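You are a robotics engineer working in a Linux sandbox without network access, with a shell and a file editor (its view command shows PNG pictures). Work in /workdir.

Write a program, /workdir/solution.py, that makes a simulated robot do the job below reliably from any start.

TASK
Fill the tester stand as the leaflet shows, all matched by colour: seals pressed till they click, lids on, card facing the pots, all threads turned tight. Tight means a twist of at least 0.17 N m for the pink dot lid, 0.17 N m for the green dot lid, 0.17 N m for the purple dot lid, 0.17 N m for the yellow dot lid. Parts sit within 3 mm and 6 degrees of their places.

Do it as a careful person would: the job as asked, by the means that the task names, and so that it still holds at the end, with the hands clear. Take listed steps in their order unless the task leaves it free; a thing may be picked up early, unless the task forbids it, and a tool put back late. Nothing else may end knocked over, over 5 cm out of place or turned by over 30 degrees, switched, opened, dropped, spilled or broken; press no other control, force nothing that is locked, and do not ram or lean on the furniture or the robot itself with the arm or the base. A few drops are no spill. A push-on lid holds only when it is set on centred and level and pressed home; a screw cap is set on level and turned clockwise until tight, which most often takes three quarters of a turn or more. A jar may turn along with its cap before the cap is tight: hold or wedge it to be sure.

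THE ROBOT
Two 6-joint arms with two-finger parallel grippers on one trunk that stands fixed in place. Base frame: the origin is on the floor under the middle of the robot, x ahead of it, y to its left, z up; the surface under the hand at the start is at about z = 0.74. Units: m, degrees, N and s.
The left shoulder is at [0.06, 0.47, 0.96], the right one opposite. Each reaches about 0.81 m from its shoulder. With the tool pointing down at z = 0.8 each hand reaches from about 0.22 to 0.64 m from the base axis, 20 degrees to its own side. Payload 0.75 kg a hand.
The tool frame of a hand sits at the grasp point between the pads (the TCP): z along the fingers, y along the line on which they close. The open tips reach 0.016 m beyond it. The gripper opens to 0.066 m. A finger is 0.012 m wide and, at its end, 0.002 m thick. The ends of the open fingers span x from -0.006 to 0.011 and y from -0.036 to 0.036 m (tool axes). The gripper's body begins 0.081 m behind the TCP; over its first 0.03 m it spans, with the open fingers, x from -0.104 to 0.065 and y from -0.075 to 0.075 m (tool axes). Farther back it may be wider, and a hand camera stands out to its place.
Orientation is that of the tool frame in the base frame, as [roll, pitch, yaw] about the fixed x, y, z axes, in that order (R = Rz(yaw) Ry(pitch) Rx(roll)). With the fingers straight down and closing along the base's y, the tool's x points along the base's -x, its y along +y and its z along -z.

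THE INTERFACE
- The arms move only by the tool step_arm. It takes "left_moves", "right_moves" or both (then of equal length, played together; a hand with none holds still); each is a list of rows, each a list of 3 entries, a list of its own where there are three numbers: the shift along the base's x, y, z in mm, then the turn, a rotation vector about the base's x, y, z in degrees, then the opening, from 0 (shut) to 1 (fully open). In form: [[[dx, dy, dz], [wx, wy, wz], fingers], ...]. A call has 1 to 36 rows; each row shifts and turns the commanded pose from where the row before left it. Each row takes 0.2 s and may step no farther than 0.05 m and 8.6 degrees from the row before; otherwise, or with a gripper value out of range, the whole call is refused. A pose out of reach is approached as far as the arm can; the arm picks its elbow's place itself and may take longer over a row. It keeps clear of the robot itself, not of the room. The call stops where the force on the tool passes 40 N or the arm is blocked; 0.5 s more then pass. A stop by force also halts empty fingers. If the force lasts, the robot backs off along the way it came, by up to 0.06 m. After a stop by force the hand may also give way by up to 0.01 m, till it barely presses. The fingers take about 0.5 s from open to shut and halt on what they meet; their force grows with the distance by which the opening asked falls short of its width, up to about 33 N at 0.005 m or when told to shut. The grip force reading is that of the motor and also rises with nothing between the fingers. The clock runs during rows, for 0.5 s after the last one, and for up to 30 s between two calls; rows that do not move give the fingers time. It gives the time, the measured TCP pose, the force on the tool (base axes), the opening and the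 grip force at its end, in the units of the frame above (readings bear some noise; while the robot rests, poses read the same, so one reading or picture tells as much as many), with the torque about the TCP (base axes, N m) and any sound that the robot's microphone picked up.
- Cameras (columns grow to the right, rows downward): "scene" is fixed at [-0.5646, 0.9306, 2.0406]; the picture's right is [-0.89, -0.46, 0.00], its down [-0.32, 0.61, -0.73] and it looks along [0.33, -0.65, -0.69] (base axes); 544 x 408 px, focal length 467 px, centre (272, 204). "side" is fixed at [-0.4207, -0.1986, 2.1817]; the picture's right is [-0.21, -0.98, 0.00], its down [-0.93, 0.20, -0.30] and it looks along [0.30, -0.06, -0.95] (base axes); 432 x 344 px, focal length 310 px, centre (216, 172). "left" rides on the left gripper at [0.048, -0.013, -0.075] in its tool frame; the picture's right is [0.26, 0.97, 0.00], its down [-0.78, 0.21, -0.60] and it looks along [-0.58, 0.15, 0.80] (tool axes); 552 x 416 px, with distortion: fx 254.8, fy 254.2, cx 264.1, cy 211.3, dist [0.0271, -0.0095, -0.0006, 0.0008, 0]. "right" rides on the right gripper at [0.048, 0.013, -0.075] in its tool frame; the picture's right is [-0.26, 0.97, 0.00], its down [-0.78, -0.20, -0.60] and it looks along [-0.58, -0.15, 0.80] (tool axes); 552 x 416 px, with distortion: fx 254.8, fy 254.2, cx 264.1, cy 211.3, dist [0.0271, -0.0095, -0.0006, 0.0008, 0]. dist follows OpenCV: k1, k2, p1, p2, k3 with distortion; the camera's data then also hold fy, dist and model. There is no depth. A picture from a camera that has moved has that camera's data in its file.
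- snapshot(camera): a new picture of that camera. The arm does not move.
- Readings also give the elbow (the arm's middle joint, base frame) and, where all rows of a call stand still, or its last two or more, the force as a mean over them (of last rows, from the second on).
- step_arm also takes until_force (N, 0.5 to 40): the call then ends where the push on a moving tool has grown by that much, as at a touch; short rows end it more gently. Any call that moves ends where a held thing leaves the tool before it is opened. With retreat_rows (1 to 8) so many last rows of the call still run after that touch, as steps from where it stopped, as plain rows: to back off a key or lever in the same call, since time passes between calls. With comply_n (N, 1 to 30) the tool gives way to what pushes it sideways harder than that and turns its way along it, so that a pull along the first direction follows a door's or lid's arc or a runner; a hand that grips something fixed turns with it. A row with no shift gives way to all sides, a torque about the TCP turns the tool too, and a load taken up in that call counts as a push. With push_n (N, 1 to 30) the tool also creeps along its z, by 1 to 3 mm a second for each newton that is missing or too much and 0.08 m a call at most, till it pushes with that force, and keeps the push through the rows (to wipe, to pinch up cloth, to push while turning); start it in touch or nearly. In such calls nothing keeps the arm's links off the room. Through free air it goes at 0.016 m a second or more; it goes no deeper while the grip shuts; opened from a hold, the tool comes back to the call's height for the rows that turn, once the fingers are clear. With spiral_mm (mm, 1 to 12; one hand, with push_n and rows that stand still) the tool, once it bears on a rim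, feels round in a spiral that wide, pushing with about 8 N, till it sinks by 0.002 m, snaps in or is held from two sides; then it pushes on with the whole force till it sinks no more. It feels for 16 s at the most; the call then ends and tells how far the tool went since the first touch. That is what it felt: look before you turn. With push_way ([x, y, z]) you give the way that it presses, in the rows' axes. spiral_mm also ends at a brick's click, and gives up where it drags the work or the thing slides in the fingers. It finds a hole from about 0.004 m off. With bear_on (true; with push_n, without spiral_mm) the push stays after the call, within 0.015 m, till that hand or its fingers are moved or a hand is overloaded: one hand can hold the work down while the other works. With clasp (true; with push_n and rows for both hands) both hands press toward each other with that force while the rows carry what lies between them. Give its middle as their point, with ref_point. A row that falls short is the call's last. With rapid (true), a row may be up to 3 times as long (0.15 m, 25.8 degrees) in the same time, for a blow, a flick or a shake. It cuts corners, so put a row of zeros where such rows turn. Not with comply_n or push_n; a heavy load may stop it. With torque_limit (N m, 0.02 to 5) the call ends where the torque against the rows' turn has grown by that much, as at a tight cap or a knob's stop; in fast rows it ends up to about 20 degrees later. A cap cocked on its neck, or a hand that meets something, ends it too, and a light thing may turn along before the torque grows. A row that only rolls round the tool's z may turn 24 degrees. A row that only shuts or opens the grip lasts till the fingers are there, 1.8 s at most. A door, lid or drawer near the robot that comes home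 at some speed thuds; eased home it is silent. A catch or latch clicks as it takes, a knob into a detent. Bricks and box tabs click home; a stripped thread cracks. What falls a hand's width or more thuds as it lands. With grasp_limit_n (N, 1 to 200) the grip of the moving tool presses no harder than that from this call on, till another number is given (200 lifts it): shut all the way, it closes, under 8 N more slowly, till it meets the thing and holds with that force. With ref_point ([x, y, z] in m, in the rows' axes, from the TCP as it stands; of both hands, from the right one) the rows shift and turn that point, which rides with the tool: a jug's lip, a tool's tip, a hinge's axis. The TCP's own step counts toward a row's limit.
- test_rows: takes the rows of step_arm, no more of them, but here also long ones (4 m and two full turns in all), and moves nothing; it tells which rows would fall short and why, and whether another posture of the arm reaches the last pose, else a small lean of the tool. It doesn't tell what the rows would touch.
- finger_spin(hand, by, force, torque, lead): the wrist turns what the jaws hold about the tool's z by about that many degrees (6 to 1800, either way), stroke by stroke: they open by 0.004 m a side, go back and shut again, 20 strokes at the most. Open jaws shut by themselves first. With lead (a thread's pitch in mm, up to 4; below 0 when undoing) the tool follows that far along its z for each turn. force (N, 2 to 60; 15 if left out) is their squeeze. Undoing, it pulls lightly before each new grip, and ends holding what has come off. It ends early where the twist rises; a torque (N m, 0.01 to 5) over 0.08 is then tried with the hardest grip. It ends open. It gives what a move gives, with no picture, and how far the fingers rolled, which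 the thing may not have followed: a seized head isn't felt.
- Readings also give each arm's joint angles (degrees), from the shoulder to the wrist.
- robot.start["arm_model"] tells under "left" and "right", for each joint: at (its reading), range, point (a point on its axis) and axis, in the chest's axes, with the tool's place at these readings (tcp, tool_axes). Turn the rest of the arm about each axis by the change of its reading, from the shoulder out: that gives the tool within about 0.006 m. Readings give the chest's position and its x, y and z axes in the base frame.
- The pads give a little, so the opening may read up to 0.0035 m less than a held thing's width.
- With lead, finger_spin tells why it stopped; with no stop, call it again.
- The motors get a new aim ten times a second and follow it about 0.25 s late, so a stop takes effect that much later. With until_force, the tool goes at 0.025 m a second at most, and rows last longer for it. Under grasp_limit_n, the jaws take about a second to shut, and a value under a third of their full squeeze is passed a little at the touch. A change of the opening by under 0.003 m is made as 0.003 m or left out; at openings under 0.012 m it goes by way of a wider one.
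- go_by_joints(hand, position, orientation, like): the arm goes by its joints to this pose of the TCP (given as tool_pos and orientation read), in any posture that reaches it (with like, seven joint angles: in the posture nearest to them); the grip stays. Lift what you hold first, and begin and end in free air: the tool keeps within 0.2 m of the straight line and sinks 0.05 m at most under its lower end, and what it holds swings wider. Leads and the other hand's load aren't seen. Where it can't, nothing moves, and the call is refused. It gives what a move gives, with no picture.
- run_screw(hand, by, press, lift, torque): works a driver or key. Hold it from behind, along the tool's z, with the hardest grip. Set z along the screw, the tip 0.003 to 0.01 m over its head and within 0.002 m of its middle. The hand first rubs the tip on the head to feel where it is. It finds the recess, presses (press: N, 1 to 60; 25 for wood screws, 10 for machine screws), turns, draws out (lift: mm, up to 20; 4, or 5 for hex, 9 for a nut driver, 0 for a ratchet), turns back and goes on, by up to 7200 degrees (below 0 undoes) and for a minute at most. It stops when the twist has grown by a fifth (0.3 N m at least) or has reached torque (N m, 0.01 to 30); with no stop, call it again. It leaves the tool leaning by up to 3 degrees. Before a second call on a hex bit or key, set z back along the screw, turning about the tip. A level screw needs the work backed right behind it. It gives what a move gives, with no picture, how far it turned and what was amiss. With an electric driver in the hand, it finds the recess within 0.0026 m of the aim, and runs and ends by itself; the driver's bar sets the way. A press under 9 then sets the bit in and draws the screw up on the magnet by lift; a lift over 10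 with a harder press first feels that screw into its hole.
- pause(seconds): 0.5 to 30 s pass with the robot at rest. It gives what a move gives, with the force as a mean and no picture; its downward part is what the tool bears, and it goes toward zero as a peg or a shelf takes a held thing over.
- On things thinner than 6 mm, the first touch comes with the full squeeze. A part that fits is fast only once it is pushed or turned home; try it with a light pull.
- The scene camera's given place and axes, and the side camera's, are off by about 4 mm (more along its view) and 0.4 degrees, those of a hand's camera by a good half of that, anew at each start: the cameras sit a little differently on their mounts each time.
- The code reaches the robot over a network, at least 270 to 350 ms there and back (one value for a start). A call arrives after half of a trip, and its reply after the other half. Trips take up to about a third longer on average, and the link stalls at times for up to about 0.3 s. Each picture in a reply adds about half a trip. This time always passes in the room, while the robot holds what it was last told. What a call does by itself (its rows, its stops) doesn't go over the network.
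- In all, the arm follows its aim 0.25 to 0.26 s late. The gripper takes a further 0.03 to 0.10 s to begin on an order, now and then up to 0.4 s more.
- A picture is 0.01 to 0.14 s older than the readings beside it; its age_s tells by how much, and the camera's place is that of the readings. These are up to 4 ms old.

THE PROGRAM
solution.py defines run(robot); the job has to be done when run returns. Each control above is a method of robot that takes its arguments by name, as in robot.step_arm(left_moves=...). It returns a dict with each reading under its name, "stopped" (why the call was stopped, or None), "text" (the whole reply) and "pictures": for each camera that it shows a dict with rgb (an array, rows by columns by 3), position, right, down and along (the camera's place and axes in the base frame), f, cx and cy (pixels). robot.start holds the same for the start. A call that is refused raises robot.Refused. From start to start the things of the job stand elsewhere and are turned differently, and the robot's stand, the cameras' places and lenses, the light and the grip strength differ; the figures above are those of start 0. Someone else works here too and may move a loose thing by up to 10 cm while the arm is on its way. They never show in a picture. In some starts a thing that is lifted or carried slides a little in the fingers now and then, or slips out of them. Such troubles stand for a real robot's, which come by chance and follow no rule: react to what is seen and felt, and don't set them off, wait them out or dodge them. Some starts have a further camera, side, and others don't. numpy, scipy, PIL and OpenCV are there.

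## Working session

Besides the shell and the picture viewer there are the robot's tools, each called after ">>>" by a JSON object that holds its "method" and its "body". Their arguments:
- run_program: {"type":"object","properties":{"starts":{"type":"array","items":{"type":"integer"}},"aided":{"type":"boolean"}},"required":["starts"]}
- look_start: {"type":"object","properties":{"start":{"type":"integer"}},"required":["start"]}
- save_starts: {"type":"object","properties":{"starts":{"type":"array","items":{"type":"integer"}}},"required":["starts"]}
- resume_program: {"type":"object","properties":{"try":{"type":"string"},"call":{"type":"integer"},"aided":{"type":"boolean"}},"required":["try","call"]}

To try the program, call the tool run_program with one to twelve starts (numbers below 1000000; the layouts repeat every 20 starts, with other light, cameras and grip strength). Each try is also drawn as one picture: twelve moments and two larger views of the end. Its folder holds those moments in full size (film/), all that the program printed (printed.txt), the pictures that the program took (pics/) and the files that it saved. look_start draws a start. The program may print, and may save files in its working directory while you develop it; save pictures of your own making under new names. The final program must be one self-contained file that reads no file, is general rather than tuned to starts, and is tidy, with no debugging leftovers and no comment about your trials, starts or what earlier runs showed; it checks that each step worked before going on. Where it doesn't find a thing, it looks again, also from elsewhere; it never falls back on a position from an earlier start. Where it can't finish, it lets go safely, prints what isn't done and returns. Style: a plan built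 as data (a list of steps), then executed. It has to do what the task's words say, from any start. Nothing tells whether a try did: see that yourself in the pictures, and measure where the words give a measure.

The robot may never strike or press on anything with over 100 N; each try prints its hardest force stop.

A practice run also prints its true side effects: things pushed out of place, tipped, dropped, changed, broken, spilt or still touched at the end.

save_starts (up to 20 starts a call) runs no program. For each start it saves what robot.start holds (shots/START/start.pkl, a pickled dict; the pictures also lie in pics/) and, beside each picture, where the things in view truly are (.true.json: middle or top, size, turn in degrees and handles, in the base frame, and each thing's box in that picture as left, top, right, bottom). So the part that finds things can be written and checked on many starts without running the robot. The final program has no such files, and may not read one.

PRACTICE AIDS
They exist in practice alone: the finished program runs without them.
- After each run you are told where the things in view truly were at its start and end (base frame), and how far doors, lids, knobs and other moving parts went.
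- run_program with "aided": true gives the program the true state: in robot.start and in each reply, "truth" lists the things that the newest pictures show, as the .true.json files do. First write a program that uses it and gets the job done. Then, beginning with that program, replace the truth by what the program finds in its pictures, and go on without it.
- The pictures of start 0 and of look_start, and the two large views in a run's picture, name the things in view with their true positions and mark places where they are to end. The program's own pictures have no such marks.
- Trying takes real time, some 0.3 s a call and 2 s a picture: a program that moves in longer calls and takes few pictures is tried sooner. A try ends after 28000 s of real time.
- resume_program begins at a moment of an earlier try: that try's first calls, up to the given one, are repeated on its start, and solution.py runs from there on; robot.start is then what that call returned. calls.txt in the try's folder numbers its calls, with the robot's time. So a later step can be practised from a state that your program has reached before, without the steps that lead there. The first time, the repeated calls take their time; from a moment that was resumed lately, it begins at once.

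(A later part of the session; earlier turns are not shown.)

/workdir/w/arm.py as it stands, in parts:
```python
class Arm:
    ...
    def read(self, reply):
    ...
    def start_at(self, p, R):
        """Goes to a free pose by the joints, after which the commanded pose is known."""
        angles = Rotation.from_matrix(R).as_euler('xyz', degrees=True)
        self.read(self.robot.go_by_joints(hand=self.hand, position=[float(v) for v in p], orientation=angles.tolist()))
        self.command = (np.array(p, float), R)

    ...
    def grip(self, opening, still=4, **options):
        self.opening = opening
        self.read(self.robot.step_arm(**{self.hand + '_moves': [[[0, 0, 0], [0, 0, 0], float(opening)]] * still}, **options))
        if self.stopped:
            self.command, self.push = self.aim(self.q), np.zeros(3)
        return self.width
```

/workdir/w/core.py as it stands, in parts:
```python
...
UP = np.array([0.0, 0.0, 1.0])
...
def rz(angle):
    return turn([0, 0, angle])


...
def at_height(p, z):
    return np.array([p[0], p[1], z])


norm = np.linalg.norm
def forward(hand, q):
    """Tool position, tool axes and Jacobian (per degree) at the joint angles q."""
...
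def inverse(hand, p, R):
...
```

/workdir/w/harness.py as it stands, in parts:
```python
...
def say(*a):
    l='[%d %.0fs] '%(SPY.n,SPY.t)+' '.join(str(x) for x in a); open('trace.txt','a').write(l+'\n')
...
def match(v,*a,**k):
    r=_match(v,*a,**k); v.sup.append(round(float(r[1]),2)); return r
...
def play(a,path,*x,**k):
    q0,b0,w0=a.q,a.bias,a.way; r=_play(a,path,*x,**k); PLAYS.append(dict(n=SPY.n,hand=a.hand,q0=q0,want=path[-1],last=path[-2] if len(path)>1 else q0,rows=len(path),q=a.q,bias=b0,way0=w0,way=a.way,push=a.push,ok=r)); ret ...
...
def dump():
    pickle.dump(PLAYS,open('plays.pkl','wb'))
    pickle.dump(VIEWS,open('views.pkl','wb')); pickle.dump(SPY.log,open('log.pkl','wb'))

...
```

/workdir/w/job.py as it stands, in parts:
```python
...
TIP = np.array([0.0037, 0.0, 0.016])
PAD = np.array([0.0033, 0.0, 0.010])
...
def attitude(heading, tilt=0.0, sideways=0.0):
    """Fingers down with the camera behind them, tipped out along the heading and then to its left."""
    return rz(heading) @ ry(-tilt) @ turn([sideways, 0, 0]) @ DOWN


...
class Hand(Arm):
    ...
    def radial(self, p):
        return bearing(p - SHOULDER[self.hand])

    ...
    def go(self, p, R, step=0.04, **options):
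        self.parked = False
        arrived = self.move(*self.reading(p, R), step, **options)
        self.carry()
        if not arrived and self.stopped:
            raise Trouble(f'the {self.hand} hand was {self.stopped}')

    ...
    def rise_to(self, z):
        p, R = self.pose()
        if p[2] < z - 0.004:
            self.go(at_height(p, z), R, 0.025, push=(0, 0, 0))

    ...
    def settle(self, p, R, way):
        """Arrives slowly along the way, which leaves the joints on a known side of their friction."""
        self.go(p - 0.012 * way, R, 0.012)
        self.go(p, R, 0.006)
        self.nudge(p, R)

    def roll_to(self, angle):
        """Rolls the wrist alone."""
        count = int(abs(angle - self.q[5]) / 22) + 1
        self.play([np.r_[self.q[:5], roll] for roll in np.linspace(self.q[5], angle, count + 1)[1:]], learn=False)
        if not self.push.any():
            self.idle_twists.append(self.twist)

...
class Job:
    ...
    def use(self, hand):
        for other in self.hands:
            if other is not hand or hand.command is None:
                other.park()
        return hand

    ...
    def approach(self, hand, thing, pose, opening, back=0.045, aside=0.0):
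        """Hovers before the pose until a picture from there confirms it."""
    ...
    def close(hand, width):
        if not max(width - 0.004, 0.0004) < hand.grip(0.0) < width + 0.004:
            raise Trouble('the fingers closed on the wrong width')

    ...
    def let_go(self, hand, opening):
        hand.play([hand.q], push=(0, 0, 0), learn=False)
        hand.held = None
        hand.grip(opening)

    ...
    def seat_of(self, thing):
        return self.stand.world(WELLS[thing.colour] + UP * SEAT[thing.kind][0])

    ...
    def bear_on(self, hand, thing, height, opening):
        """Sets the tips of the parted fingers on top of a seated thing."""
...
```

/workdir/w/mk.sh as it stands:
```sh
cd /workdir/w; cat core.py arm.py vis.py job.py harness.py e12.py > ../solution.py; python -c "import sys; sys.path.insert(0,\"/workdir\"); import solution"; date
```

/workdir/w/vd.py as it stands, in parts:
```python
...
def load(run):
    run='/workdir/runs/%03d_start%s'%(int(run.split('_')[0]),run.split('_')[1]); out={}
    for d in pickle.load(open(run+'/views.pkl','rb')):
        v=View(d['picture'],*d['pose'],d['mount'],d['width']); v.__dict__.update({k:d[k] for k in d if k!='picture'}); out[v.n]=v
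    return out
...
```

```bash
cd /workdir/w && cat > rd.py <<'EOF'
import pickle,sys,numpy as np,re
run=sys.argv[1]; d='/workdir/runs/%03d_start%s'%(int(run.split('_')[0]),run.split('_')[1]); h=sys.argv[2]; col=sys.argv[3]; a,b=int(sys.argv[4]),int(sys.argv[5]); L=pickle.load(open(d+'/log.pkl','rb'))
for i in range(a,b+1):
    n,k,r=L[i]
    if h+'_tool_pos' not in r: continue
    t={t['name']:t for t in r.get('truth',[])}; l=t.get(col+' dot lid'); p=t.get(col+' pot'); s=t.get('tester stand')
    print(i,str(np.round(np.array(r[h+'_tool_pos'])*1e3,1).tolist()).replace(' ',''),'q5 %d'%r[h+'_joint angles'][6],'w%.1f'%(r[h+'_gripper_width']*1e3),'Fz %d'%r[h+'_wrist_force'][2],'T',r[h+'_torque'][2],
      'lid',l and (str(np.round(np.array(l['centre'])*1e3).astype(int).tolist()).replace(' ',''),int(l['yaw']),int(l['tilt'])),'pot',p and (str(np.round(np.array(p['centre'])*1e3).astype(int).tolist()).replace(' ',''),int(p['yaw']),int(p['tilt'])),'st',s and int(s['yaw']),r.get('heard') or '')
EOF
python rd.py 25_16 left purple 480 518; sed -n 334,346p ../runs/025_start16/trace.txt
```

```text
480 [332.1,473.6,981.6] q5 6 w66.0 Fz -1 T 0.03 lid ('[294,3,805]', 56, 2) pot ('[295,3,773]', -58, 0) st -85 
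481 [332.1,473.7,981.7] q5 6 w66.0 Fz 0 T 0.06 lid ('[293,3,805]', 56, 3) pot ('[295,2,773]', -58, 0) st -85 
482 [332.1,473.7,981.8] q5 6 w66.0 Fz -1 T 0.02 lid ('[293,3,805]', 56, 4) pot ('[295,3,773]', -58, 0) st -85 
483 [332.1,473.7,981.8] q5 6 w66.0 Fz 0 T 0.05 lid ('[292,3,805]', 56, 3) pot ('[295,2,773]', -58, 0) st -85 
484 [332.2,473.7,981.9] q5 6 w66.0 Fz 0 T 0.03 lid ('[292,4,803]', 56, 9) pot ('[295,2,773]', -59, 0) st -85 
485 [332.2,473.7,981.9] q5 6 w66.0 Fz 0 T 0.04 lid ('[292,4,803]', 56, 9) pot ('[295,2,773]', -59, 0) st -85 
487 [332.2,473.9,982.0] q5 6 w66.0 Fz 0 T 0.05 lid ('[292,4,803]', 56, 9) pot ('[295,2,773]', -59, 0) st -85 
488 [332.2,473.9,982.1] q5 6 w66.0 Fz 0 T 0.02 lid ('[292,4,803]', 56, 9) pot ('[295,2,773]', -59, 0) st -85 
489 [288.6,5.8,873.4] q5 72 w61.1 Fz 0 T -0.04 lid ('[292,4,803]', 56, 9) pot ('[295,2,773]', -59, 0) st -85 
490 [287.4,6.7,836.2] q5 72 w61.1 Fz 2 T -0.03 lid ('[292,4,803]', 56, 9) pot ('[295,2,773]', -59, 0) st -85 
492 [288.5,-6.2,842.5] q5 73 w61.1 Fz 1 T -0.02 lid ('[292,4,803]', 56, 9) pot ('[295,2,773]', -59, 0) st -85 
494 [288.1,-7.6,838.0] q5 154 w61.1 Fz 0 T -0.07 lid ('[292,4,803]', 56, 9) pot ('[295,2,773]', -59, 0) st -85 
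495 [288.1,-6.3,815.4] q5 160 w61.1 Fz 1 T -0.01 lid ('[292,4,803]', 56, 9) pot ('[295,2,773]', -59, 0) st -85 
496 [288.7,-5.3,798.1] q5 160 w61.1 Fz 1 T -0.04 lid ('[292,4,803]', 56, 9) pot ('[295,2,773]', -59, 0) st -85 
497 [288.9,-9.9,795.9] q5 160 w61.1 Fz 1 T 0.04 lid ('[292,4,803]', 56, 9) pot ('[295,2,773]', -59, 0) st -85 
498 [288.7,-9.6,795.1] q5 160 w48.9 Fz 2 T 0.03 lid ('[293,4,803]', 56, 10) pot ('[295,2,773]', -58, 0) st -85 
499 [288.7,-10.0,791.3] q5 160 w48.6 Fz 10 T 0.06 lid ('[294,2,801]', 56, 5) pot ('[294,2,773]', -58, 1) st -85 
500 [289.8,-9.9,788.6] q5 -154 w48.1 Fz 12 T 0.19 lid ('[295,2,800]', 99, 0) pot ('[295,2,773]', -9, 0) st -85 
501 [289.7,-10.2,788.8] q5 -153 w48.1 Fz 8 T -0.02 lid ('[295,2,800]', 99, 0) pot ('[295,2,773]', -10, 0) st -85 
502 [290.2,-11.8,787.8] q5 -153 w61.1 Fz 1 T -0.03 lid ('[295,2,800]', 99, 0) pot ('[295,2,773]', -10, 0) st -85 
503 [288.2,-14.6,783.2] q5 154 w61.1 Fz 0 T -0.01 lid ('[295,2,800]', 99, 0) pot ('[295,2,773]', -10, 0) st -85 
504 [289.1,-10.3,782.2] q5 161 w61.1 Fz 1 T 0.0 lid ('[295,2,800]', 99, 0) pot ('[295,2,773]', -10, 0) st -85 
505 [289.2,-10.1,782.1] q5 161 w47.8 Fz 4 T -0.04 lid ('[295,2,800]', 99, 0) pot ('[296,2,773]', -9, 0) st -85 
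506 [289.3,-10.2,781.9] q5 161 w47.8 Fz 15 T -0.12 lid ('[296,2,800]', 100, 0) pot ('[296,2,773]', -9, 0) st -85 
507 [288.7,-9.9,780.1] q5 -154 w47.6 Fz 14 T 0.25 lid ('[295,2,800]', 144, 0) pot ('[295,2,773]', 35, 0) st -85 
508 [288.6,-10.3,780.3] q5 -153 w47.6 Fz 8 T 0.02 lid ('[295,2,800]', 143, 0) pot ('[295,2,773]', 35, 0) st -85 
509 [288.8,-12.0,779.4] q5 -153 w61.6 Fz 0 T -0.01 lid ('[295,2,800]', 143, 0) pot ('[295,2,773]', 35, 0) st -85 
510 [288.8,-11.8,837.3] q5 -154 w61.6 Fz -2 T 0.05 lid ('[295,2,800]', 143, 0) pot ('[295,2,773]', 35, 0) st -85 
511 [287.8,-11.5,839.2] q5 0 w61.6 Fz -1 T -0.1 lid ('[295,2,800]', 143, 0) pot ('[295,2,773]', 35, 0) st -85 
512 [291.0,-6.5,849.7] q5 70 w38.7 Fz 0 T -0.08 lid ('[295,2,800]', 143, 0) pot ('[295,2,773]', 35, 0) st -85 
514 [294.8,-8.4,832.1] q5 69 w38.7 Fz 0 T 0.07 lid ('[295,2,800]', 143, 0) pot ('[295,2,773]', 35, 0) st -85 
515 [295.6,-10.4,824.0] q5 69 w38.7 Fz 4 T -0.09 lid ('[295,2,800]', 143, 0) pot ('[295,2,773]', 35, 0) st -85 
516 [294.9,-8.7,823.8] q5 70 w39.0 Fz 2 T -0.01 lid ('[294,4,800]', 144, 0) pot ('[294,4,773]', 35, 0) st -85 
517 [295.1,-8.7,823.5] q5 70 w39.0 Fz 14 T 0.07 lid ('[294,3,800]', 144, 0) pot ('[294,3,773]', 35, 0) st -85 
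518 [295.5,-7.8,822.6] q5 69 w39.0 Fz 34 T 0.07 lid ('[294,4,800]', 145, 0) pot ('[294,3,773]', 35, 0) st -85 
[486 753s] ===== 19 screw_on purple
[488 759s] approach left stand
[491 764s]   l see stand [0.77] d[0.7,-12.1,-0.7] tilt0.8 err[-4.2,-13.5,-0.7] yaw-3.3
[493 766s]   l see stand [0.76] d[0.3,-0.2,0.2] tilt0.1 err[-4.9,-12.5,0.2] yaw-3.2
[493 766s]   q [-67.  40.  71.   6.  67. -74.] left lean[-5.8  3.1  0.1] roll0.3 rise3.8
[497 774s]   settled off [-0.1,-1.7,-9.6]
[502 784s]   z 0.7916
[509 800s]   z 0.7832
[511 805s] approach left stand
[513 808s]   l see stand [0.81] d[-0.2,-0.2,-0.3] tilt1.0 err[-4.9,-12.7,-0.3] yaw-3.1
[513 808s]   q [-66.  40.  70.   6.  68. -71.] left lean[-4.9  2.6  0.1] roll0.3 rise4.1
[516 813s]   settled off [0.2,0.3,1.6]
[517 814s]   contact 3.3
```

```bash
cd /workdir/w && cat > pl.py <<'EOF'
import pickle,sys,numpy as np
np.set_printoptions(precision=2,suppress=True,linewidth=220,floatmode='fixed')
run=sys.argv[1]; d='/workdir/runs/%03d_start%s'%(int(run.split('_')[0]),run.split('_')[1]); a,b=int(sys.argv[2]),int(sys.argv[3])
for P in pickle.load(open(d+'/plays.pkl','rb')):
    if a<=P['n']<=b: print(P['n'],P['hand'][0],P['rows'],'move',(P['want']-P['q0'])[:3],'err',(P['q']-P['want'])[:5],'way',P['way'][:3].astype(int),'b-',P['bias'][0,:3],'b+',P['bias'][1,:3],int(P['push'][2]))
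EOF
python pl.py 25_16 489 504; python - <<'EOF'
import re,glob,numpy as np
for s in (2,4,5,6,8,9,11,12,13,14,15,16):
    T=open(f'/workdir/runs/025_start{s}/trace.txt').read()
    v=np.array([eval(x) for x in re.findall(r'settled off (\[.*\])',T)])
    print(s,'z',np.percentile(v[:,2],[0,10,50,90,100]).round(1),'xy',np.percentile(np.hypot(v[:,0],v[:,1]),[50,90,100]).round(1))
EOF
```

```text
489 l 13 move [-61.86  52.77 -51.87] err [ 0.05 -1.01  1.41 -0.38 -0.39] way [-1  1 -1] b- [ 0.04 -0.52 -0.38] b+ [-0.11 -0.52  0.24] 0
490 l 3 move [-0.05  2.89  0.39] err [ 0.13  0.29  1.38 -0.81 -0.75] way [-1  1  1] b- [-0.01 -0.52 -0.70] b+ [-0.11  0.29  0.24] 0
492 l 2 move [-0.89  0.95 -3.51] err [0.04 0.19 0.19 0.01 0.26] way [-1  1 -1] b- [-0.11 -0.52 -0.70] b+ [-0.11  0.07 -0.70] 0
494 l 4 move [0.00 0.00 0.00] err [-0.04  0.05  0.86 -0.08 -1.67] way [-1  1 -1] b- [-0.14 -0.52 -0.70] b+ [-0.11 -0.09 -0.70] 0
495 l 2 move [0.04 2.04 0.42] err [ 0.03 -0.74  1.88 -0.00 -1.93] way [1 1 1] b- [-0.14 -0.52 -0.70] b+ [-0.11 -0.09 -0.70] 0
496 l 2 move [-0.03  1.84 -1.45] err [ 0.06  0.08  1.45  0.21 -1.68] way [-1  1 -1] b- [-0.14 -0.52 -0.70] b+ [-0.13  0.50 -0.70] 0
497 l 1 move [0.00 0.00 0.00] err [-0.03  0.04  0.46 -0.08 -1.31] way [-1  1 -1] b- [-0.19 -0.52 -0.70] b+ [-0.13  0.44 -0.70] 0
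499 l 2 move [0.00 0.00 0.00] err [ 0.23  0.13  0.57 -0.69 -1.24] way [-1  1 -1] b- [-0.19 -0.52 -0.70] b+ [-0.13  0.44 -0.70] -10
500 l 15 move [0.00 0.00 0.00] err [ 0.17 -0.02  0.66 -0.11 -1.25] way [-1  1 -1] b- [-0.19 -0.52 -0.70] b+ [-0.13  0.44 -0.70] -10
501 l 1 move [0.00 0.00 0.00] err [-0.18 -0.29  0.59  0.58 -0.81] way [-1  1 -1] b- [-0.19 -0.52 -0.70] b+ [-0.13  0.44 -0.70] 0
503 l 15 move [0.00 0.00 0.00] err [-0.22  0.39  0.31 -0.21 -1.39] way [-1  1 -1] b- [-0.19 -0.52 -0.70] b+ [-0.13  0.44 -0.70] 0
504 l 1 move [0.00 0.00 0.00] err [ 0.02  0.01  0.17 -0.26 -1.11] way [-1  1 -1] b- [-0.19 -0.52 -0.70] b+ [-0.13  0.44 -0.70] 0
2 z [-4.  -1.6 -0.4  0.4  4.5] xy [0.8 1.1 1.6]
4 z [-2.3 -1.2 -0.4  0.6  1. ] xy [0.9 1.4 1.5]
5 z [-6.3 -1.3 -0.4  0.9  2. ] xy [0.7 1.2 1.5]
6 z [-1.6 -1.4 -0.7  0.4  1.4] xy [0.6 1.2 2.6]
8 z [-1.7 -1.4 -0.5  0.7  1.3] xy [0.9 1.6 1.8]
9 z [-2.5 -1.8 -0.5  0.   2.3] xy [0.9 1.6 2.9]
11 z [-2.9 -1.5 -0.6  0.4  2.9] xy [0.9 2.  3.3]
12 z [-2.2 -1.7 -0.6  1.1  1.8] xy [0.9 2.  2.2]
13 z [-1.5 -1.3 -0.4  0.8  3. ] xy [0.9 1.5 2.5]
14 z [-2.5 -1.4 -0.7  0.2  1.5] xy [1.  1.7 2.5]
15 z [-3.2 -1.5 -0.2  0.6  1.5] xy [0.7 1.3 1.5]
16 z [-9.6 -3.7 -0.6  0.8  1.6] xy [1.1 2.2 3.4]
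```

```bash
cd /workdir/w && grep -n ">>" ../runs/025_start16/trace.txt | cut -c1-60; python - <<'EOF'
import pickle,numpy as np
exec(open('core.py').read())
np.set_printoptions(precision=1,suppress=True,linewidth=220,floatmode='fixed')
for s,h in ((16,'left'),(2,'left'),(13,'left'),(6,'right'),(8,'right'),(4,'left')):
    P=[p for p in pickle.load(open(f'/workdir/runs/025_start{s}/plays.pkl','rb')) if p['hand']==h]
    seg=[[]]
    for p in P:
        if not p['ok']: seg.append([]); continue
        if p['push'].any() or (p['way'][1:3]==0).any() or np.abs(p['want']-p['q0'])[:3].max()<1: continue
        w=p['way']; b=(p['bias'][0]*(1-w)+p['bias'][1]*(1+w))/2
        e=p['q']-p['want']-b; J=forward(h,p['q'])[2]; x=J@e
        seg[-1].append(np.r_[x[:3]*1e3,np.degrees(x[3:])])
    print(s,h,*[(len(g),np.median(g,0)) for g in seg if g],sep='\n   ')
EOF
```

```text
159:[216 326s]   >> heard: snap
190:[258 389s]   >> heard: snap
218:[298 451s]   >> heard: snap
242:[331 499s]   >> heard: snap
274:[391 599s]   >> stopped in row 3 (left hand): the force 
309:[454 706s]   >> stopped in row 2 (left hand): the force 
405:[647 1047s]   >> stopped in row 3 (left hand): the force
412:[659 1064s]   >> stopped in row 3 (left hand): the force
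446:[719 1166s]   >> stopped in row 4 (right hand): the forc
16
   left
   (111, array([ 0.1,  0.6, -0.3,  0.1,  0.1,  0.0]))
   (12, array([-1.2,  0.7, -3.1,  0.1,  0.2,  0.1]))
   (38, array([-0.1,  3.5, -7.1,  0.2,  0.5,  0.6]))
   (4, array([ 1.6,  4.0, -4.0, -0.2,  0.6,  1.0]))
   (16, array([ 3.5,  6.0, -4.4,  0.4,  0.3,  1.6]))
2
   left
   (81, array([ 0.1,  0.4, -0.9,  0.0,  0.1, -0.1]))
   (10, array([-0.8,  0.9, -2.9,  0.2,  0.2,  0.4]))
   (15, array([-2.0,  1.8, -5.3,  0.4,  0.1,  0.4]))
13
   left
   (92, array([ 0.7,  0.2, -0.1,  0.2,  0.1, -0.0]))
   (12, array([ 1.0,  1.3, -1.5, -0.0,  0.3,  0.3]))
   (20, array([ 2.0,  2.1, -4.0,  0.5,  0.3,  0.7]))
6
   right
   (102, array([ 0.7, -1.1, -0.1, -0.1,  0.1, -0.0]))
   (28, array([ 2.0, -1.0, -1.7, -0.4, -0.1,  0.1]))
8
   right
   (132, array([ 1.4, -0.3,  0.7, -0.1,  0.1,  0.2]))
   (7, array([ 0.7, -0.5, -2.9, -0.5, -0.1,  0.4]))
4
   left
   (89, array([ 1.1, -0.1, -0.0,  0.0,  0.1,  0.0]))
   (18, array([ 0.3,  1.9, -2.4,  0.5, -0.1,  0.6]))
```

```bash
cd /workdir/w && ls ../runs | tr '\n' ' '; echo; ls -la e*.py | awk '{print $8,$9}' | tr '\n' ';'; echo; for f in e5 e6 e7 e8; do echo "--- $f"; grep -n -i "lid\|torque\|spin" $f.py | cut -c1-190 | head -12; done
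```

```text
002_start0 003_start0 004_start0 005_start3 006_start10 007_start10 008_start0 008_start10 008_start3 009_start0 009_start3 010_start10 011_start10 012_start10 013_start10 014_start10 015_start10 016_start10 017_start1 017_start10 017_start17 018_start1 018_start10 018_start17 019_start10 020_start1 020_start10 020_start17 020_start7 021_start1 021_start10 021_start17 021_start7 022_start17 023_start17 024_start17 025_start11 025_start12 025_start13 025_start14 025_start15 025_start16 025_start2 025_start4 025_start5 025_start6 025_start8 025_start9 
07:56 e1.py;08:39 e10.py;09:01 e11.py;11:47 e12.py;08:00 e2.py;08:05 e3.py;08:05 e3h.py;08:08 e4.py;08:23 e5.py;08:26 e6.py;08:28 e7.py;08:31 e8.py;08:36 e9.py;09:54 ed.py;
--- e5
4:    def st(*n): print(len(b.log)-1,'tcp',a.p+Ep,'tilt',((ER@a.R)[:2,2]*57.3).round(1),'F',a.force,a.torque,'w',a.width,b.ts(*n))
20:    Ep=np.array([-.0005,.0034,0]); c=b.c('yellow dot lid')+[.001,0,0]-Ep
21:    a.move(at_height(c,.79),R,.02); a.trim(at_height(c,.79),R); a.move(at_height(c,.767),R,.008); st('yellow dot lid')
22:    a.grip(0); st('yellow dot lid'); a.move(at_height(c,.87),R,.02)
25:    N=('yellow dot lid','yellow pot'); a.move(at_height(w-Ep,.832),R,.01)
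27:        p=at_height(a.p+b.c('yellow pot')-b.c('yellow dot lid'),.828); a.trim(p,R,(1,3,4,5),still=1); st(*N)
--- e6
6:    def st(*n): print(len(b.log)-1,'tcp',a.p+Ep,'q6 %.0f'%a.q[5],'F',a.force.round(0),a.torque[2],'w',a.width,b.ts(*n))
7:    N=('yellow dot lid','yellow pot'); R=a.R; p=a.p.copy()
9:    b.snapshot(camera='right'); st(*N); p=a.p+b.c('yellow pot')-b.c('yellow dot lid')
--- e7
6:    def st(*n): print(len(b.log)-1,'tcp',a.p+Ep,'q6 %.0f'%a.q[5],'F',a.force.round(0),a.torque[2],'w',a.width,b.ts(*n))
7:    N=('yellow dot lid','yellow pot'); b.snapshot(camera='right')
18:    a.move(a.p+[0,0,.06],a.R); b.snapshot(camera='right'); print(b.tr['yellow dot lid']); b.save()
--- e8
4:    def st(*n): print(len(b.log)-1,'tcp',a.p+Ep,'q6 %.0f'%a.q[5],'F',a.force.round(0),a.torque[2],'w',a.width,b.ts(*n).replace(' ',''))
5:    N=('yellow dot lid','yellow pot'); b.snapshot(camera='right')
14:        if F>45 or not ok or a.torque[2]>.8: break
16:    a.move(a.p+[0,0,.06],a.R); b.snapshot(camera='right'); print(b.tr['yellow dot lid']); b.save()
```

```bash
cd /workdir/w && cat e8.py | cut -c1-220; for r in 013 014 015; do echo "-- $r"; cut -c1-200 ../runs/${r}_start10/printed.txt | head -42; done
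```

```text
def run(robot):
    b=Spy(robot); a=Arm(b,'right')
    Ep=np.array([-.0005,.0034,0]); ER=turn([1.6,-.4,-5.6])
    def st(*n): print(len(b.log)-1,'tcp',a.p+Ep,'q6 %.0f'%a.q[5],'F',a.force.round(0),a.torque[2],'w',a.width,b.ts(*n).replace(' ',''))
    N=('yellow dot lid','yellow pot'); b.snapshot(camera='right')
    R=ER.T@rz(195)@DOWN; c=b.c('yellow pot')+[.002,0,0]-Ep
    a.start_at(at_height(c,.87),a.R); a.move(at_height(c,.84),R); a.move(at_height(c,.807),R,.01); a.trim(at_height(c,.807),R); a.grip(0)
    a.play([a.q]*2,push=[0,0,-10],still=1); st(*N)
    F=10
    for i in range(20):
        y=b.tr['yellow pot']['yaw']
        ok=a.play([a.q+[0,0,0,0,0,7.5*k] for k in (1,2)],push=[0,0,-F],still=2); st(*N)
        if abs(wrap(b.tr['yellow pot']['yaw']-y))>7: F+=8; print('F',F)
        if F>45 or not ok or a.torque[2]>.8: break
    a.play([a.q]*2,push=[0,0,0],learn=False); a.grip(1); st(*N)
    a.move(a.p+[0,0,.06],a.R); b.snapshot(camera='right'); print(b.tr['yellow dot lid']); b.save()
-- 013
3 tcp [0.3196 0.0202 0.807 ] q6 159 F [2. 3. 0.] 0.04 w 0.066 lid [0.317, 0.02, 0.799] y-9 t0| pot [0.317, 0.02, 0.773] y173 t0|
4 tcp [0.3189 0.0197 0.8047] q6 -141 F [-2. -3. -0.] -0.04 w 0.066 lid [0.317, 0.02, 0.799] y-9 t0| pot [0.317, 0.02, 0.773] y173 t0|
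5 tcp [0.3188 0.0196 0.805 ] q6 -141 F [-2. -3.  0.] 0.06 w 0.0484 lid [0.317, 0.02, 0.799] y-9 t1| pot [0.317, 0.02, 0.773] y173 t1|
6 tcp [0.3193 0.0193 0.8043] q6 -142 F [-1. -5. 14.] -0.07 w 0.0484 lid [0.317, 0.02, 0.798] y-9 t0| pot [0.317, 0.02, 0.773] y174 t0|
7 tcp [0.3193 0.0188 0.8042] q6 -122 F [ 0. -0. 14.] 0.13 w 0.0484 lid [0.317, 0.02, 0.798] y-28 t0| pot [0.317, 0.02, 0.773] y173 t0|
8 tcp [0.3191 0.0186 0.8039] q6 -102 F [ 0.  1. 14.] 0.05 w 0.0484 lid [0.317, 0.02, 0.798] y-49 t0| pot [0.317, 0.02, 0.773] y173 t0|
9 tcp [0.3189 0.0187 0.8035] q6 -82 F [-1. -3. 14.] 0.1 w 0.0484 lid [0.317, 0.02, 0.798] y-68 t0| pot [0.317, 0.02, 0.773] y172 t0|
10 tcp [0.3188 0.0187 0.8033] q6 -62 F [ 2.  2. 15.] 0.08 w 0.0484 lid [0.317, 0.02, 0.798] y-88 t0| pot [0.317, 0.02, 0.773] y172 t0|
11 tcp [0.3187 0.0187 0.803 ] q6 -42 F [ 1.  1. 13.] 0.12 w 0.0484 lid [0.317, 0.02, 0.798] y-108 t0| pot [0.317, 0.02, 0.773] y172 t0|
12 tcp [0.3189 0.0187 0.8026] q6 -22 F [ 2.  1. 13.] 0.11 w 0.0484 lid [0.317, 0.02, 0.797] y-128 t0| pot [0.317, 0.02, 0.773] y171 t0|
13 tcp [0.3188 0.0187 0.8023] q6 -2 F [-1. -4. 14.] 0.08 w 0.0484 lid [0.317, 0.02, 0.797] y-147 t0| pot [0.317, 0.02, 0.773] y171 t0|
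14 tcp [0.3186 0.0187 0.8019] q6 18 F [ 2.  3. 15.] 0.11 w 0.0484 lid [0.317, 0.02, 0.797] y-167 t0| pot [0.317, 0.02, 0.773] y170 t0|
15 tcp [0.3184 0.0185 0.8018] q6 37 F [-1. -3. 13.] 0.11 w 0.0484 lid [0.317, 0.019, 0.797] y173 t1| pot [0.317, 0.02, 0.773] y170 t1|
16 tcp [0.3182 0.0186 0.8013] q6 57 F [ 1.  1. 14.] 0.07 w 0.0484 lid [0.317, 0.019, 0.797] y153 t0| pot [0.317, 0.019, 0.773] y170 t0|
17 tcp [0.318  0.0185 0.8009] q6 77 F [ 2.  2. 14.] 0.14 w 0.0484 lid [0.316, 0.019, 0.797] y133 t0| pot [0.316, 0.019, 0.773] y169 t0|
18 tcp [0.3176 0.0183 0.8005] q6 97 F [-1. -3. 13.] 0.09 w 0.0484 lid [0.316, 0.019, 0.796] y113 t0| pot [0.316, 0.019, 0.773] y169 t0|
19 tcp [0.3177 0.0184 0.8001] q6 117 F [ 3.  3. 13.] 0.07 w 0.0484 lid [0.316, 0.019, 0.796] y93 t0| pot [0.316, 0.019, 0.773] y168 t0|
20 tcp [0.3178 0.0185 0.7998] q6 137 F [ 1.  1. 12.] 0.11 w 0.0484 lid [0.316, 0.019, 0.796] y73 t0| pot [0.316, 0.019, 0.773] y168 t0|
22 tcp [0.3171 0.0188 0.7998] q6 137 F [0. 0. 0.] 0.0 w 0.066 lid [0.316, 0.019, 0.796] y73 t0| pot [0.316, 0.019, 0.773] y168 t0|
{'name': 'yellow dot lid', 'centre': [0.316, 0.019, 0.796], 'size': [0.051, 0.049, 0.024], 'yaw': 73.0, 'tilt': 0, 'foot_top_z': [0.784, 0.809]}
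-- 014
8 tcp [0.3192 0.0198 0.8098] q6 -138 F [ 3.  6. 12.] 0.06 w 0.0488 lid[0.317,0.02,0.796]y72t0|pot[0.317,0.02,0.773]y167t0|
9 tcp [0.3192 0.0199 0.8097] q6 -122 F [-1. -3. 10.] 0.09 w 0.0488 lid[0.317,0.02,0.796]y57t0|pot[0.317,0.02,0.773]y167t0|
10 tcp [0.3191 0.0197 0.8096] q6 -107 F [-2. -4.  9.] 0.04 w 0.0488 lid[0.317,0.02,0.796]y42t0|pot[0.317,0.02,0.773]y166t0|
11 tcp [0.319  0.0196 0.8094] q6 -92 F [-3. -6.  9.] 0.07 w 0.0488 lid[0.317,0.02,0.796]y27t0|pot[0.317,0.02,0.773]y165t0|
12 tcp [0.3187 0.0195 0.8091] q6 -77 F [-2. -5. 10.] 0.13 w 0.0488 lid[0.316,0.02,0.796]y11t0|pot[0.316,0.02,0.773]y157t0|
F 18
13 tcp [0.3187 0.0192 0.8074] q6 -62 F [ 0. -1. 16.] 0.12 w 0.0488 lid[0.316,0.02,0.796]y-5t0|pot[0.316,0.02,0.773]y143t0|
F 26
14 tcp [0.318  0.0176 0.7993] q6 -46 F [ 1. -0. 19.] 0.1 w 0.0484 lid[0.316,0.019,0.796]y-24t0|pot[0.316,0.019,0.773]y128t0|
F 34
15 tcp [0.318  0.0159 0.7897] q6 -31 F [ 1. -0. 23.] 0.07 w 0.0474 lid[0.316,0.018,0.796]y-40t0|pot[0.316,0.018,0.773]y113t0|
F 42
16 tcp [0.3178 0.0168 0.7862] q6 -16 F [ 1.  1. 34.] 0.13 w 0.0474 lid[0.316,0.019,0.796]y-53t0|pot[0.316,0.019,0.773]y100t0|
F 50
18 tcp [0.3175 0.0165 0.7857] q6 -15 F [-0. -0. -0.] -0.03 w 0.066 lid[0.316,0.019,0.796]y-53t0|pot[0.316,0.019,0.773]y100t0|
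{'name': 'yellow dot lid', 'centre': [0.316, 0.019, 0.796], 'size': [0.051, 0.049, 0.024], 'yaw': -53.0, 'tilt': 0, 'foot_top_z': [0.784, 0.808]}
-- 015
pre z 0.8055 q6 -99 F [-0. -4.  4.] 0.07 w 0.0492 rel -119.0 153.0
(5, 0.03, True) z 0.8053 q6 -75 F [-1. -4.  6.] 0.1 w 0.0492 rel -142.0 152.0
  >> 12 stopped in row 3 (right hand): the torque grew by the amount asked; the commanded pose is now the measured one
(14, 0.06, False) z 0.8048 q6 -66 F [2. 5. 3.] -0.08 w 0.0492 rel -149.0 150.0
(14, 0.1, True) z 0.8050 q6 -43 F [4. 5. 5.] 0.12 w 0.0492 rel -148.0 126.0
top z 0.8292 q6 -139 F [ -6. -10.   0.] 0.03 w 0.033 rel -149.0 127.0
  >> 22 stopped in row 3 (right hand): the torque grew by the amount asked; the commanded pose is now the measured one
(25, 0.1, False) z 0.8251 q6 -137 F [3. 4. 2.] -0.1 w 0.0328 rel -149.0 128.0
(25, 0.14, True) z 0.8247 q6 -112 F [ 2.  2. 19.] 0.14 w 0.033 rel -150.0 122.0
  >> 26 stopped in row 3 (right hand): the torque grew by the amount asked; the commanded pose is now the measured one
(40, 0.14, False) z 0.8246 q6 -101 F [-0. -0.  3.] -0.05 w 0.033 rel -157.0 120.0
  >> 28 stopped in row 3 (right hand): the torque grew by the amount asked; the commanded pose is now the measured one
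(40, 0.18, False) z 0.8245 q6 -97 F [-1.  1.  2.] -0.07 w 0.0328 rel -162.0 119.0
  >> 30 stopped in row 3 (right hand): the torque grew by the amount asked; the commanded pose is now the measured one
(40, 0.22, False) z 0.8248 q6 -88 F [1. 2. 3.] -0.06 w 0.0328 rel -164.0 111.0
(40, 0.28, True) z 0.8252 q6 -63 F [ 7.  9. 30.] 0.4 w 0.0324 rel -170.0 107.0
0.0 [ 0.411  -0.0203  0.7885] [1.48 1.95 1.34]
[ 0.4155 -0.0425  0.8017] [ 7.83 10.16 -2.44] [-0.02  0.05 -0.08] stand [0.427, 0.031, 0.754] y-169 t0|
[ 0.4201 -0.0656  0.814 ] [ 7.07  9.14 -2.17] [-0.02  0.05 -0.04] stand [0.427, 0.031, 0.754] y-169 t0|
[ 0.4242 -0.0888  0.8272] [ 6.54  7.38 -1.65] [ 0.    0.03 -0.06] stand [0.427, 0.031, 0.754] y-169 t0|
[ 0.4288 -0.0871  0.8496] [-0.38 -0.11 -3.16] [ 0.06 -0.05 -0.08] stand [0.427, 0.031, 0.754] y-169 t0|
[ 0.4309 -0.0883  0.8569] [-6.81 -7.21 -0.06] [ 0.07 -0.03 -0.01] stand [0.427, 0.031, 0.754] y-169 t0|
```

```bash
cd /workdir/w && cat > tq.py <<'EOF'
import pickle,sys,numpy as np,re
from scipy.spatial.transform import Rotation
rows=[]
for run in sys.argv[1:]:
    d='/workdir/runs/%03d_start%s'%(int(run.split('_')[0]),run.split('_')[1]); L=pickle.load(open(d+'/log.pkl','rb')); T=open(d+'/trace.txt').read().split('\n')
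    for l in T:
        m=re.match(r'\[(\d+) ',l); n=int(m.group(1)) if m else 0
        if '=====' in l: col=l.split()[-1]; first=n
        if 'contact' in l: c=n
        if 'twists' in l:
            def rel(i):
                for j in range(i,0,-1):
                    t={t['name']:t for t in L[j][2].get('truth',[])}
                    if col+' dot lid' in t and col+' pot' in t: return np.array([t[col+' pot']['yaw']-t[col+' dot lid']['yaw'],t[col+' pot']['yaw'],t['tester stand']['yaw']])
            w=lambda a:(a+180)%360-180
            hand=max(('left','right'),key=lambda h:np.linalg.norm(L[c+1][2][h+'_wrist_force']))
            r0=rel(first)[0]
            for i in range(c+2,n-1):
                r=L[i][2]
                if r['stopped']: continue
                R=Rotation.from_euler('xyz',r[hand+'_orientation'],degrees=True).as_matrix(); tq=np.array(r[hand+'_torque'])@R; F=np.array(r[hand+'_wrist_force'])@R
                dd=w(rel(i)-rel(i-1)); rows.append((run,col[:3],hand[0],w(rel(i)[0]-r0-513),dd[0],-dd[1],-dd[2],tq[2],*F,tq[0],tq[1]))
pickle.dump(rows,open('tq.pkl','wb'))
A=np.array([r[3:] for r in rows],float)
free=A[:,1]>=17
for nm,m in (('free',(A[:,1]>=17)&(np.array([r[0]=='25_16' for r in rows]))),('pot slips',(A[:,2]-A[:,3]>14)),('tips slip',(A[:,1]+A[:,2]<8)),('advancing',(A[:,1]>8)&(A[:,0]>8)&(A[:,0]<30)&(A[:,2]<6))):
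    print(nm,m.sum(),'rel %.1f'%A[m,0].mean(),'t5 %.3f +- %.3f'%(A[m,4].mean(),A[m,4].std()),'F',A[m,5:8].mean(0).round(1),A[m,5:8].std(0).round(1),'|tx| %.2f'%np.abs(A[m,8]).mean(),'stand turn %.1f'%A[m,3].mean())
for r in rows:
    if r[0]=='25_16' and r[4]>=17: print(r[1],r[2],np.round(r[3:],2))
EOF
python tq.py 25_2 25_4 25_5 25_6 25_8 25_9 25_11 25_12 25_13 25_14 25_15 25_16 | head -30
```

```text
free 25 rel -15.2 t5 -0.171 +- 0.032 F [ -2.4  -0.5 -32.9] [5.8 4.6 3.2] |tx| 0.40 stand turn 0.0
pot slips 37 rel 19.5 t5 -0.317 +- 0.049 F [  1.   -1.4 -33.6] [4.8 3.3 2.3] |tx| 0.31 stand turn 0.0
tips slip 35 rel 16.4 t5 -0.304 +- 0.091 F [ -0.2   0.5 -33.4] [4.4 6.7 3. ] |tx| 0.61 stand turn 0.0
advancing 25 rel 15.6 t5 -0.293 +- 0.072 F [ -1.7   0.5 -29.9] [3.8 5.9 3.1] |tx| 0.33 stand turn 0.0
pur l [-129.     19.     -0.     -0.     -0.22   -9.21   -6.7   -31.91   -0.62
    0.25]
pur l [-109.     20.     -0.     -0.     -0.2   -12.78   -4.6   -34.54   -0.67
    0.44]
pur l [-89.    20.     1.    -0.    -0.18  -5.06   0.94 -31.91  -0.44   0.19]
pur l [-69.    20.    -0.    -0.    -0.21   3.77  -1.86 -34.35  -0.32   0.08]
pur l [-48.    21.    -0.    -0.    -0.17  -1.37  -1.18 -34.33  -0.26   0.24]
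pur l [-32.    18.     1.    -0.    -0.15  -8.77  -6.6  -33.11  -0.63   0.23]
pur l [-11.    21.    -0.    -0.    -0.13 -10.32  -4.37 -33.54  -0.59   0.39]
pur l [ 9.000e+00  2.000e+01  1.000e+00 -0.000e+00 -1.800e-01  1.120e+00
 -6.000e-02 -2.516e+01 -1.300e-01 -1.000e-02]
pur l [ 30.    21.    -0.    -0.    -0.2    4.08  -1.89 -38.61  -0.28   0.18]
pur l [ 49.    19.     1.    -0.    -0.18   2.42  -4.58 -34.6   -0.3    0.06]
pur l [ 81.    18.     1.    -0.    -0.14  -7.19  -4.44 -31.58  -0.72   0.24]
pur l [101.    20.     1.    -0.    -0.15  -6.83  -1.56 -36.18  -0.58   0.3 ]
pur l [120.    19.     1.    -0.    -0.15  -5.01   0.85 -33.59  -0.38   0.23]
pur l [139.    19.     2.    -0.    -0.23   4.17  -0.59 -35.02  -0.15   0.21]
pur l [ 1.60e+02  2.10e+01 -0.00e+00 -0.00e+00 -2.10e-01  2.29e+00 -1.37e+00
 -3.42e+01 -3.20e-01  8.00e-02]
pur l [176.    17.     2.    -0.    -0.18  -8.57  -5.74 -30.67  -0.37   0.27]
pur l [-164.     20.      1.     -0.     -0.19   -6.27   -2.51  -35.2    -0.48
    0.22]
pur l [-144.     20.     -0.     -0.     -0.18  -13.21   -1.43  -33.73   -0.52
    0.38]
pur l [-124.     20.      1.     -0.     -0.19    2.72   -1.07  -35.04   -0.27
    0.28]
```

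```bash
cd /workdir/w && python rd.py 25_16 right yellow 696 707 | cut -c1-150; echo "colours=('yellow',); stop=6" > cfg.py; sh mk.sh
```

```text
696 [303.8,-71.6,811.5] q5 -155 w48.6 Fz 8 T 0.03 lid ('[303,-72,800]', 60, 1) pot ('[303,-72,773]', -69, 1) st -85 
697 [300.9,-70.4,806.9] q5 154 w48.6 Fz 8 T 0.1 lid ('[302,-71,798]', 110, 2) pot ('[303,-71,773]', -74, 1) st -85 
698 [300.9,-70.4,807.0] q5 154 w48.6 Fz 2 T 0.02 lid ('[302,-71,798]', 110, 1) pot ('[303,-71,773]', -74, 1) st -85 
699 [301.9,-68.8,807.3] q5 153 w61.6 Fz 0 T -0.01 lid ('[303,-71,798]', 110, 0) pot ('[303,-71,773]', -74, 0) st -85 
700 [304.8,-68.6,804.7] q5 -154 w61.6 Fz 0 T -0.06 lid ('[303,-71,798]', 132, 0) pot ('[303,-71,773]', -54, 0) st -85 
701 [300.6,-69.6,804.6] q5 -157 w61.6 Fz 0 T -0.03 lid ('[303,-71,798]', 132, 0) pot ('[303,-71,773]', -54, 0) st -85 
702 [301.1,-70.7,804.5] q5 -157 w48.9 Fz 1 T -0.01 lid ('[302,-70,798]', 132, 2) pot ('[302,-70,774]', -55, 2) st -85 
703 [301.9,-70.9,803.8] q5 -157 w48.9 Fz 8 T -0.01 lid ('[303,-70,798]', 133, 1) pot ('[303,-70,773]', -55, 1) st -85 
704 [301.4,-71.0,802.2] q5 154 w48.6 Fz 11 T 0.23 lid ('[302,-71,797]', -178, 1) pot ('[303,-71,773]', 102, 1) st -85 
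705 [301.7,-70.6,802.3] q5 153 w48.6 Fz 3 T -0.01 lid ('[303,-71,797]', -178, 1) pot ('[303,-71,773]', 102, 1) st -85 
706 [303.2,-69.9,802.4] q5 153 w61.6 Fz 0 T 0.03 lid ('[303,-71,797]', -178, 0) pot ('[303,-71,773]', 102, 0) st -85 
707 [303.7,-70.2,847.7] q5 154 w61.6 Fz -2 T 0.05 lid ('[303,-71,797]', -178, 0) pot ('[303,-71,773]', 102, 0) st -85 
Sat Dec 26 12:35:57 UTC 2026
```

>>> {"method": "run_program", "body": {"starts": [3], "aided": true}}

```text
start 3: the program ran to its end; ended at 197 s after 135 calls; force stops 0; side effects: none; picture: runs/026_start3/film.png
truly, at the start (base frame, m): tester stand middle [0.5, 0.052, 0.754], turned -99.0 degrees; pink pot middle [0.438, 0.367, 0.765], turned -90.0 degrees; green pot middle [0.354, 0.367, 0.765], turned -90.0 degrees; purple pot middle [0.438, 0.283, 0.765], turned -90.0 degrees; yellow pot middle [0.354, 0.283, 0.765], turned -90.0 degrees; header card middle [0.511, 0.325, 0.794], turned -90.0 degrees; pink seal middle [0.539, -0.198, 0.752], turned 87.0 degrees; pink dot lid middle [0.397, -0.275, 0.756], turned 87.0 degrees; green seal middle [0.332, -0.187, 0.752], turned 87.0 degrees; green dot lid middle [0.534, -0.282, 0.756], turned 87.0 degrees; purple seal middle [0.47, -0.194, 0.752], turned 87.0 degrees; purple dot lid middle [0.328, -0.271, 0.756], turned 87.0 degrees; yellow seal middle [0.393, -0.165, 0.753], turned 69.0 degrees; yellow dot lid middle [0.465, -0.278, 0.756], turned 87.0 degrees; lid tray middle [0.433, -0.234, 0.745], turned -93.0 degrees; pot tray middle [0.422, 0.325, 0.75], turned -90.0 degrees
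truly, at the end (base frame, m): tester stand middle [0.297, 0.024, 0.754], turned -89.0 degrees; pink pot middle [0.438, 0.367, 0.765], turned -90.0 degrees; green pot middle [0.354, 0.367, 0.765], turned -90.0 degrees; purple pot middle [0.438, 0.283, 0.765], turned -90.0 degrees; yellow pot middle [0.292, -0.087, 0.773], turned -89.0 degrees; header card middle [0.511, 0.325, 0.794], turned -90.0 degrees; pink seal middle [0.539, -0.198, 0.752], turned 87.0 degrees; pink dot lid middle [0.397, -0.275, 0.756], turned 87.0 degrees; green seal middle [0.332, -0.187, 0.752], turned 87.0 degrees; green dot lid middle [0.535, -0.282, 0.756], turned 87.0 degrees; purple seal middle [0.47, -0.194, 0.752], turned 87.0 degrees; purple dot lid middle [0.328, -0.271, 0.756], turned 87.0 degrees; yellow seal middle [0.292, -0.087, 0.796], turned 25.0 degrees; yellow dot lid middle [0.292, -0.087, 0.8], turned 52.0 degrees; pot tray middle [0.422, 0.325, 0.75], turned -90.0 degrees; lid tray middle [0.433, -0.235, 0.745], turned -93.0 degrees
truly, parts that move: microwave door turns from 0 (shut) to 100 (open) degrees: 0 at the start, 0 to 0 on the way, 0 at the end
5 the yellow lid is not where it was
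135 yep[0,0,0] t0 yes[0,0,36] t0 yel[0,0,36] t0 cac[-297,172,-8] t3
```

```bash
cd /workdir/w && grep "=====" ../runs/026_start3/trace.txt | tail -2; cat > x1.py <<'EOF'
def hook(G,job):
    globals().update(G); SPY=G['SPY']
    def screw_on(colour):
        lid=job.parts['lid',colour]; pot=job.parts['pot',colour]; hand=job.use(job.hands[1]); L=job.hands[0]
        def yaws():
            T=SPY.tr; return T['yellow pot']['yaw']-T['yellow dot lid']['yaw'],T['yellow pot']['yaw']
        last=[yaws()[0],0]
        def st(*a):
            r,py=yaws(); last[1]+=(r-last[0]+20)%360-20; last[0]=r; rep=SPY.log[-1][2]
            say(*a,'rel',last[1]-513,'pot',py,'q5 %.0f'%hand.q[5],'F',np.round(rep['right_wrist_force']),'t5 %.2f'%-(np.array(rep['right_torque'])@hand.R[:,2]),'tx %.2f'%(np.array(rep['right_torque'])@hand.R[:,0]),'STOP' if rep['stopped'] else '',rep.get('heard') or '')
        def pose(heading=job.stand.yaw + 90):
            R = attitude(heading)
            return lid.p + UP * 0.011 - R @ [0.0005, 0, PAD[2]], R
        job.approach(hand, job.stand, pose, 0.93, 0.04)
        p, R = pose(hand.radial(lid.p) + 155)
        hand.roll_to(-155)
        hand.settle(p, R, -UP); job.close(hand,.049)
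        for F in (3,10,16):
            hand.play([hand.q] * 2, push=(0, 0, -F)); q=hand.q
            for k in range(1,5): hand.play([q+[0,0,0,0,0,20*k-10],q+[0,0,0,0,0,20*k]],learn=False); st('grip',F)
        job.let_go(hand,.93); hand.rise_to(.84); hand.roll_to(0); lid.p=job.seat_of(lid)-UP*.002
        job.bear_on(hand,lid,.024,.58)
        middle, R = hand.p + hand.R @ TIP, hand.R; a=0
        def path(a,b,s): return [inverse(hand.hand, middle - rz(-x) @ R @ TIP, rz(-x) @ R) for x in np.arange(a+s,b+.01,s)]
        for F in (10,20,32):
            hand.play(path(a-1,a,1)*3,push=(0,0,-F))
            for k in range(3): hand.play(path(a,a+10,2),push=(0,0,-F)); a+=10; st('tips',F)
        for lim in (.12,.09,.07,.05):
            ok=hand.play(path(a,a+8,1),push=(0,0,-32),torque_limit=lim); a+=8; st('tips lim',lim)
            if not ok: break
        hand.play([hand.q] * 3, push=(0, 0, 0), learn=False); hand.rise_to(.85); hand.start_at(*hand.command); hand.roll_to(0)
        job.approach(hand, job.stand, pose, 0.93, 0.04)
        p, R = pose(hand.radial(lid.p) + 155)
        hand.roll_to(-155); hand.settle(p, R, -UP); job.close(hand,.049); st('regrip')
        hand.go(at_height(p,.97)+[.04,0,0],R,.02); st('up')
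        c=np.array(SPY.tr['yellow pot']['centre'])-UP*.008; say(c,SPY.tr['yellow pot'])
        RL=attitude(-60,90)@rz(180)
        def goL(p):
            d=1000*(p-L.command[0]); n=int(norm(d)/15)+1; L.read(SPY.step_arm(left_moves=[[(d/n).tolist(),[0,0,0],1.0]]*n)); L.command=(p,RL)
        L.start_at(c-.09*RL[:,2]+UP*.008,RL); say('L',L.p,c-.09*RL[:,2]); 
        off=L.command[0]-L.p+[0,0,-L.rise]+.0*UP
        goL(c-.008*RL[:,2]+off); say('L',L.p,c,SPY.tr['yellow pot'])
        L.grip(0); st('left closed',L.width); say(SPY.tr['yellow pot'])
        def roll(d,s,**k):
            rows=[[[0,0,0],(hand.R[:,2]*s*np.sign(d)).tolist(),0.0]]*int(abs(d)/s); hand.read(SPY.step_arm(right_moves=rows,**k))
        for k in range(30):
            if last[1]-513>-14: break
            roll(min(40,-10-(last[1]-513)),2); st('air')
        for lim in (.06,.1,.14,.17,.2,.25,.3,.4):
            roll(-3,1); st('  back'); roll(18,.5,torque_limit=lim); st('air lim',lim)
        for k in range(8): roll(5,1); st('air')
        SPY.snapshot(camera='scene'); job.withdraw=lambda:0
    job.screw_on=screw_on
EOF
n=$(grep "=====" ../runs/026_start3/trace.txt | tail -1 | sed 's/\[\([0-9]*\) .*/\1/'); echo "colours=('yellow',); stop=7; resume=('026_start3',$n); exec(open('/workdir/w/x1.py').read())" > cfg.py; cat cfg.py
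```

```text
[104 152s] ===== 5 set_on lid yellow
[111 163s] ===== 5 set_on lid yellow
colours=('yellow',); stop=7; resume=('026_start3',111); exec(open('/workdir/w/x1.py').read())
```

>>> {"method": "resume_program", "body": {"try": "runs/026_start3", "call": 111, "aided": true}}

```text
start 3: the program ran to its end; ended at 409 s after 115 calls; force stops 0; side effects: honey pot lid is still touched; picture: runs/027_start3/film.png
truly, at the start (base frame, m): tester stand middle [0.5, 0.052, 0.754], turned -99.0 degrees; pink pot middle [0.438, 0.367, 0.765], turned -90.0 degrees; green pot middle [0.354, 0.367, 0.765], turned -90.0 degrees; purple pot middle [0.438, 0.283, 0.765], turned -90.0 degrees; yellow pot middle [0.354, 0.283, 0.765], turned -90.0 degrees; header card middle [0.511, 0.325, 0.794], turned -90.0 degrees; pink seal middle [0.539, -0.198, 0.752], turned 87.0 degrees; pink dot lid middle [0.397, -0.275, 0.756], turned 87.0 degrees; green seal middle [0.332, -0.187, 0.752], turned 87.0 degrees; green dot lid middle [0.534, -0.282, 0.756], turned 87.0 degrees; purple seal middle [0.47, -0.194, 0.752], turned 87.0 degrees; purple dot lid middle [0.328, -0.271, 0.756], turned 87.0 degrees; yellow seal middle [0.393, -0.165, 0.753], turned 69.0 degrees; yellow dot lid middle [0.465, -0.278, 0.756], turned 87.0 degrees; lid tray middle [0.433, -0.234, 0.745], turned -93.0 degrees; pot tray middle [0.422, 0.325, 0.75], turned -90.0 degrees
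truly, at the end (base frame, m): tester stand middle [0.296, 0.022, 0.754], turned -89.0 degrees; pink pot middle [0.438, 0.367, 0.765], turned -90.0 degrees; green pot middle [0.354, 0.367, 0.765], turned -90.0 degrees; purple pot middle [0.438, 0.283, 0.765], turned -90.0 degrees; yellow pot middle [0.346, -0.112, 0.946], turned 127.0 degrees; header card middle [0.511, 0.325, 0.794], turned -90.0 degrees; pink seal middle [0.539, -0.198, 0.752], turned 87.0 degrees; pink dot lid middle [0.397, -0.275, 0.756], turned 87.0 degrees; green seal middle [0.332, -0.187, 0.752], turned 87.0 degrees; green dot lid middle [0.535, -0.282, 0.756], turned 87.0 degrees; purple seal middle [0.47, -0.194, 0.752], turned 87.0 degrees; purple dot lid middle [0.328, -0.271, 0.756], turned 87.0 degrees; yellow seal middle [0.344, -0.105, 0.968], turned -121.0 degrees; yellow dot lid middle [0.344, -0.105, 0.968], turned 96.0 degrees; lid tray middle [0.433, -0.235, 0.745], turned -93.0 degrees; tester leaflet middle [0.742, 0.003, 0.873], turned -91.0 degrees
truly, parts that move: microwave door turns from 0 (shut) to 100 (open) degrees: 0 at the start, 0 to 0 on the way, 0 at the end
solution.py:1334: UserWarning: Gimbal lock detected. Setting third angle to zero since it is not possible to uniquely determine all angles.
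  try: getattr(job,step[0])(*step[1:]); k+=1
226 yep[24,55,173] t17 yes[17,53,208] t17 yel[17,53,204] t17 cac[-299,173,-8] t3
```

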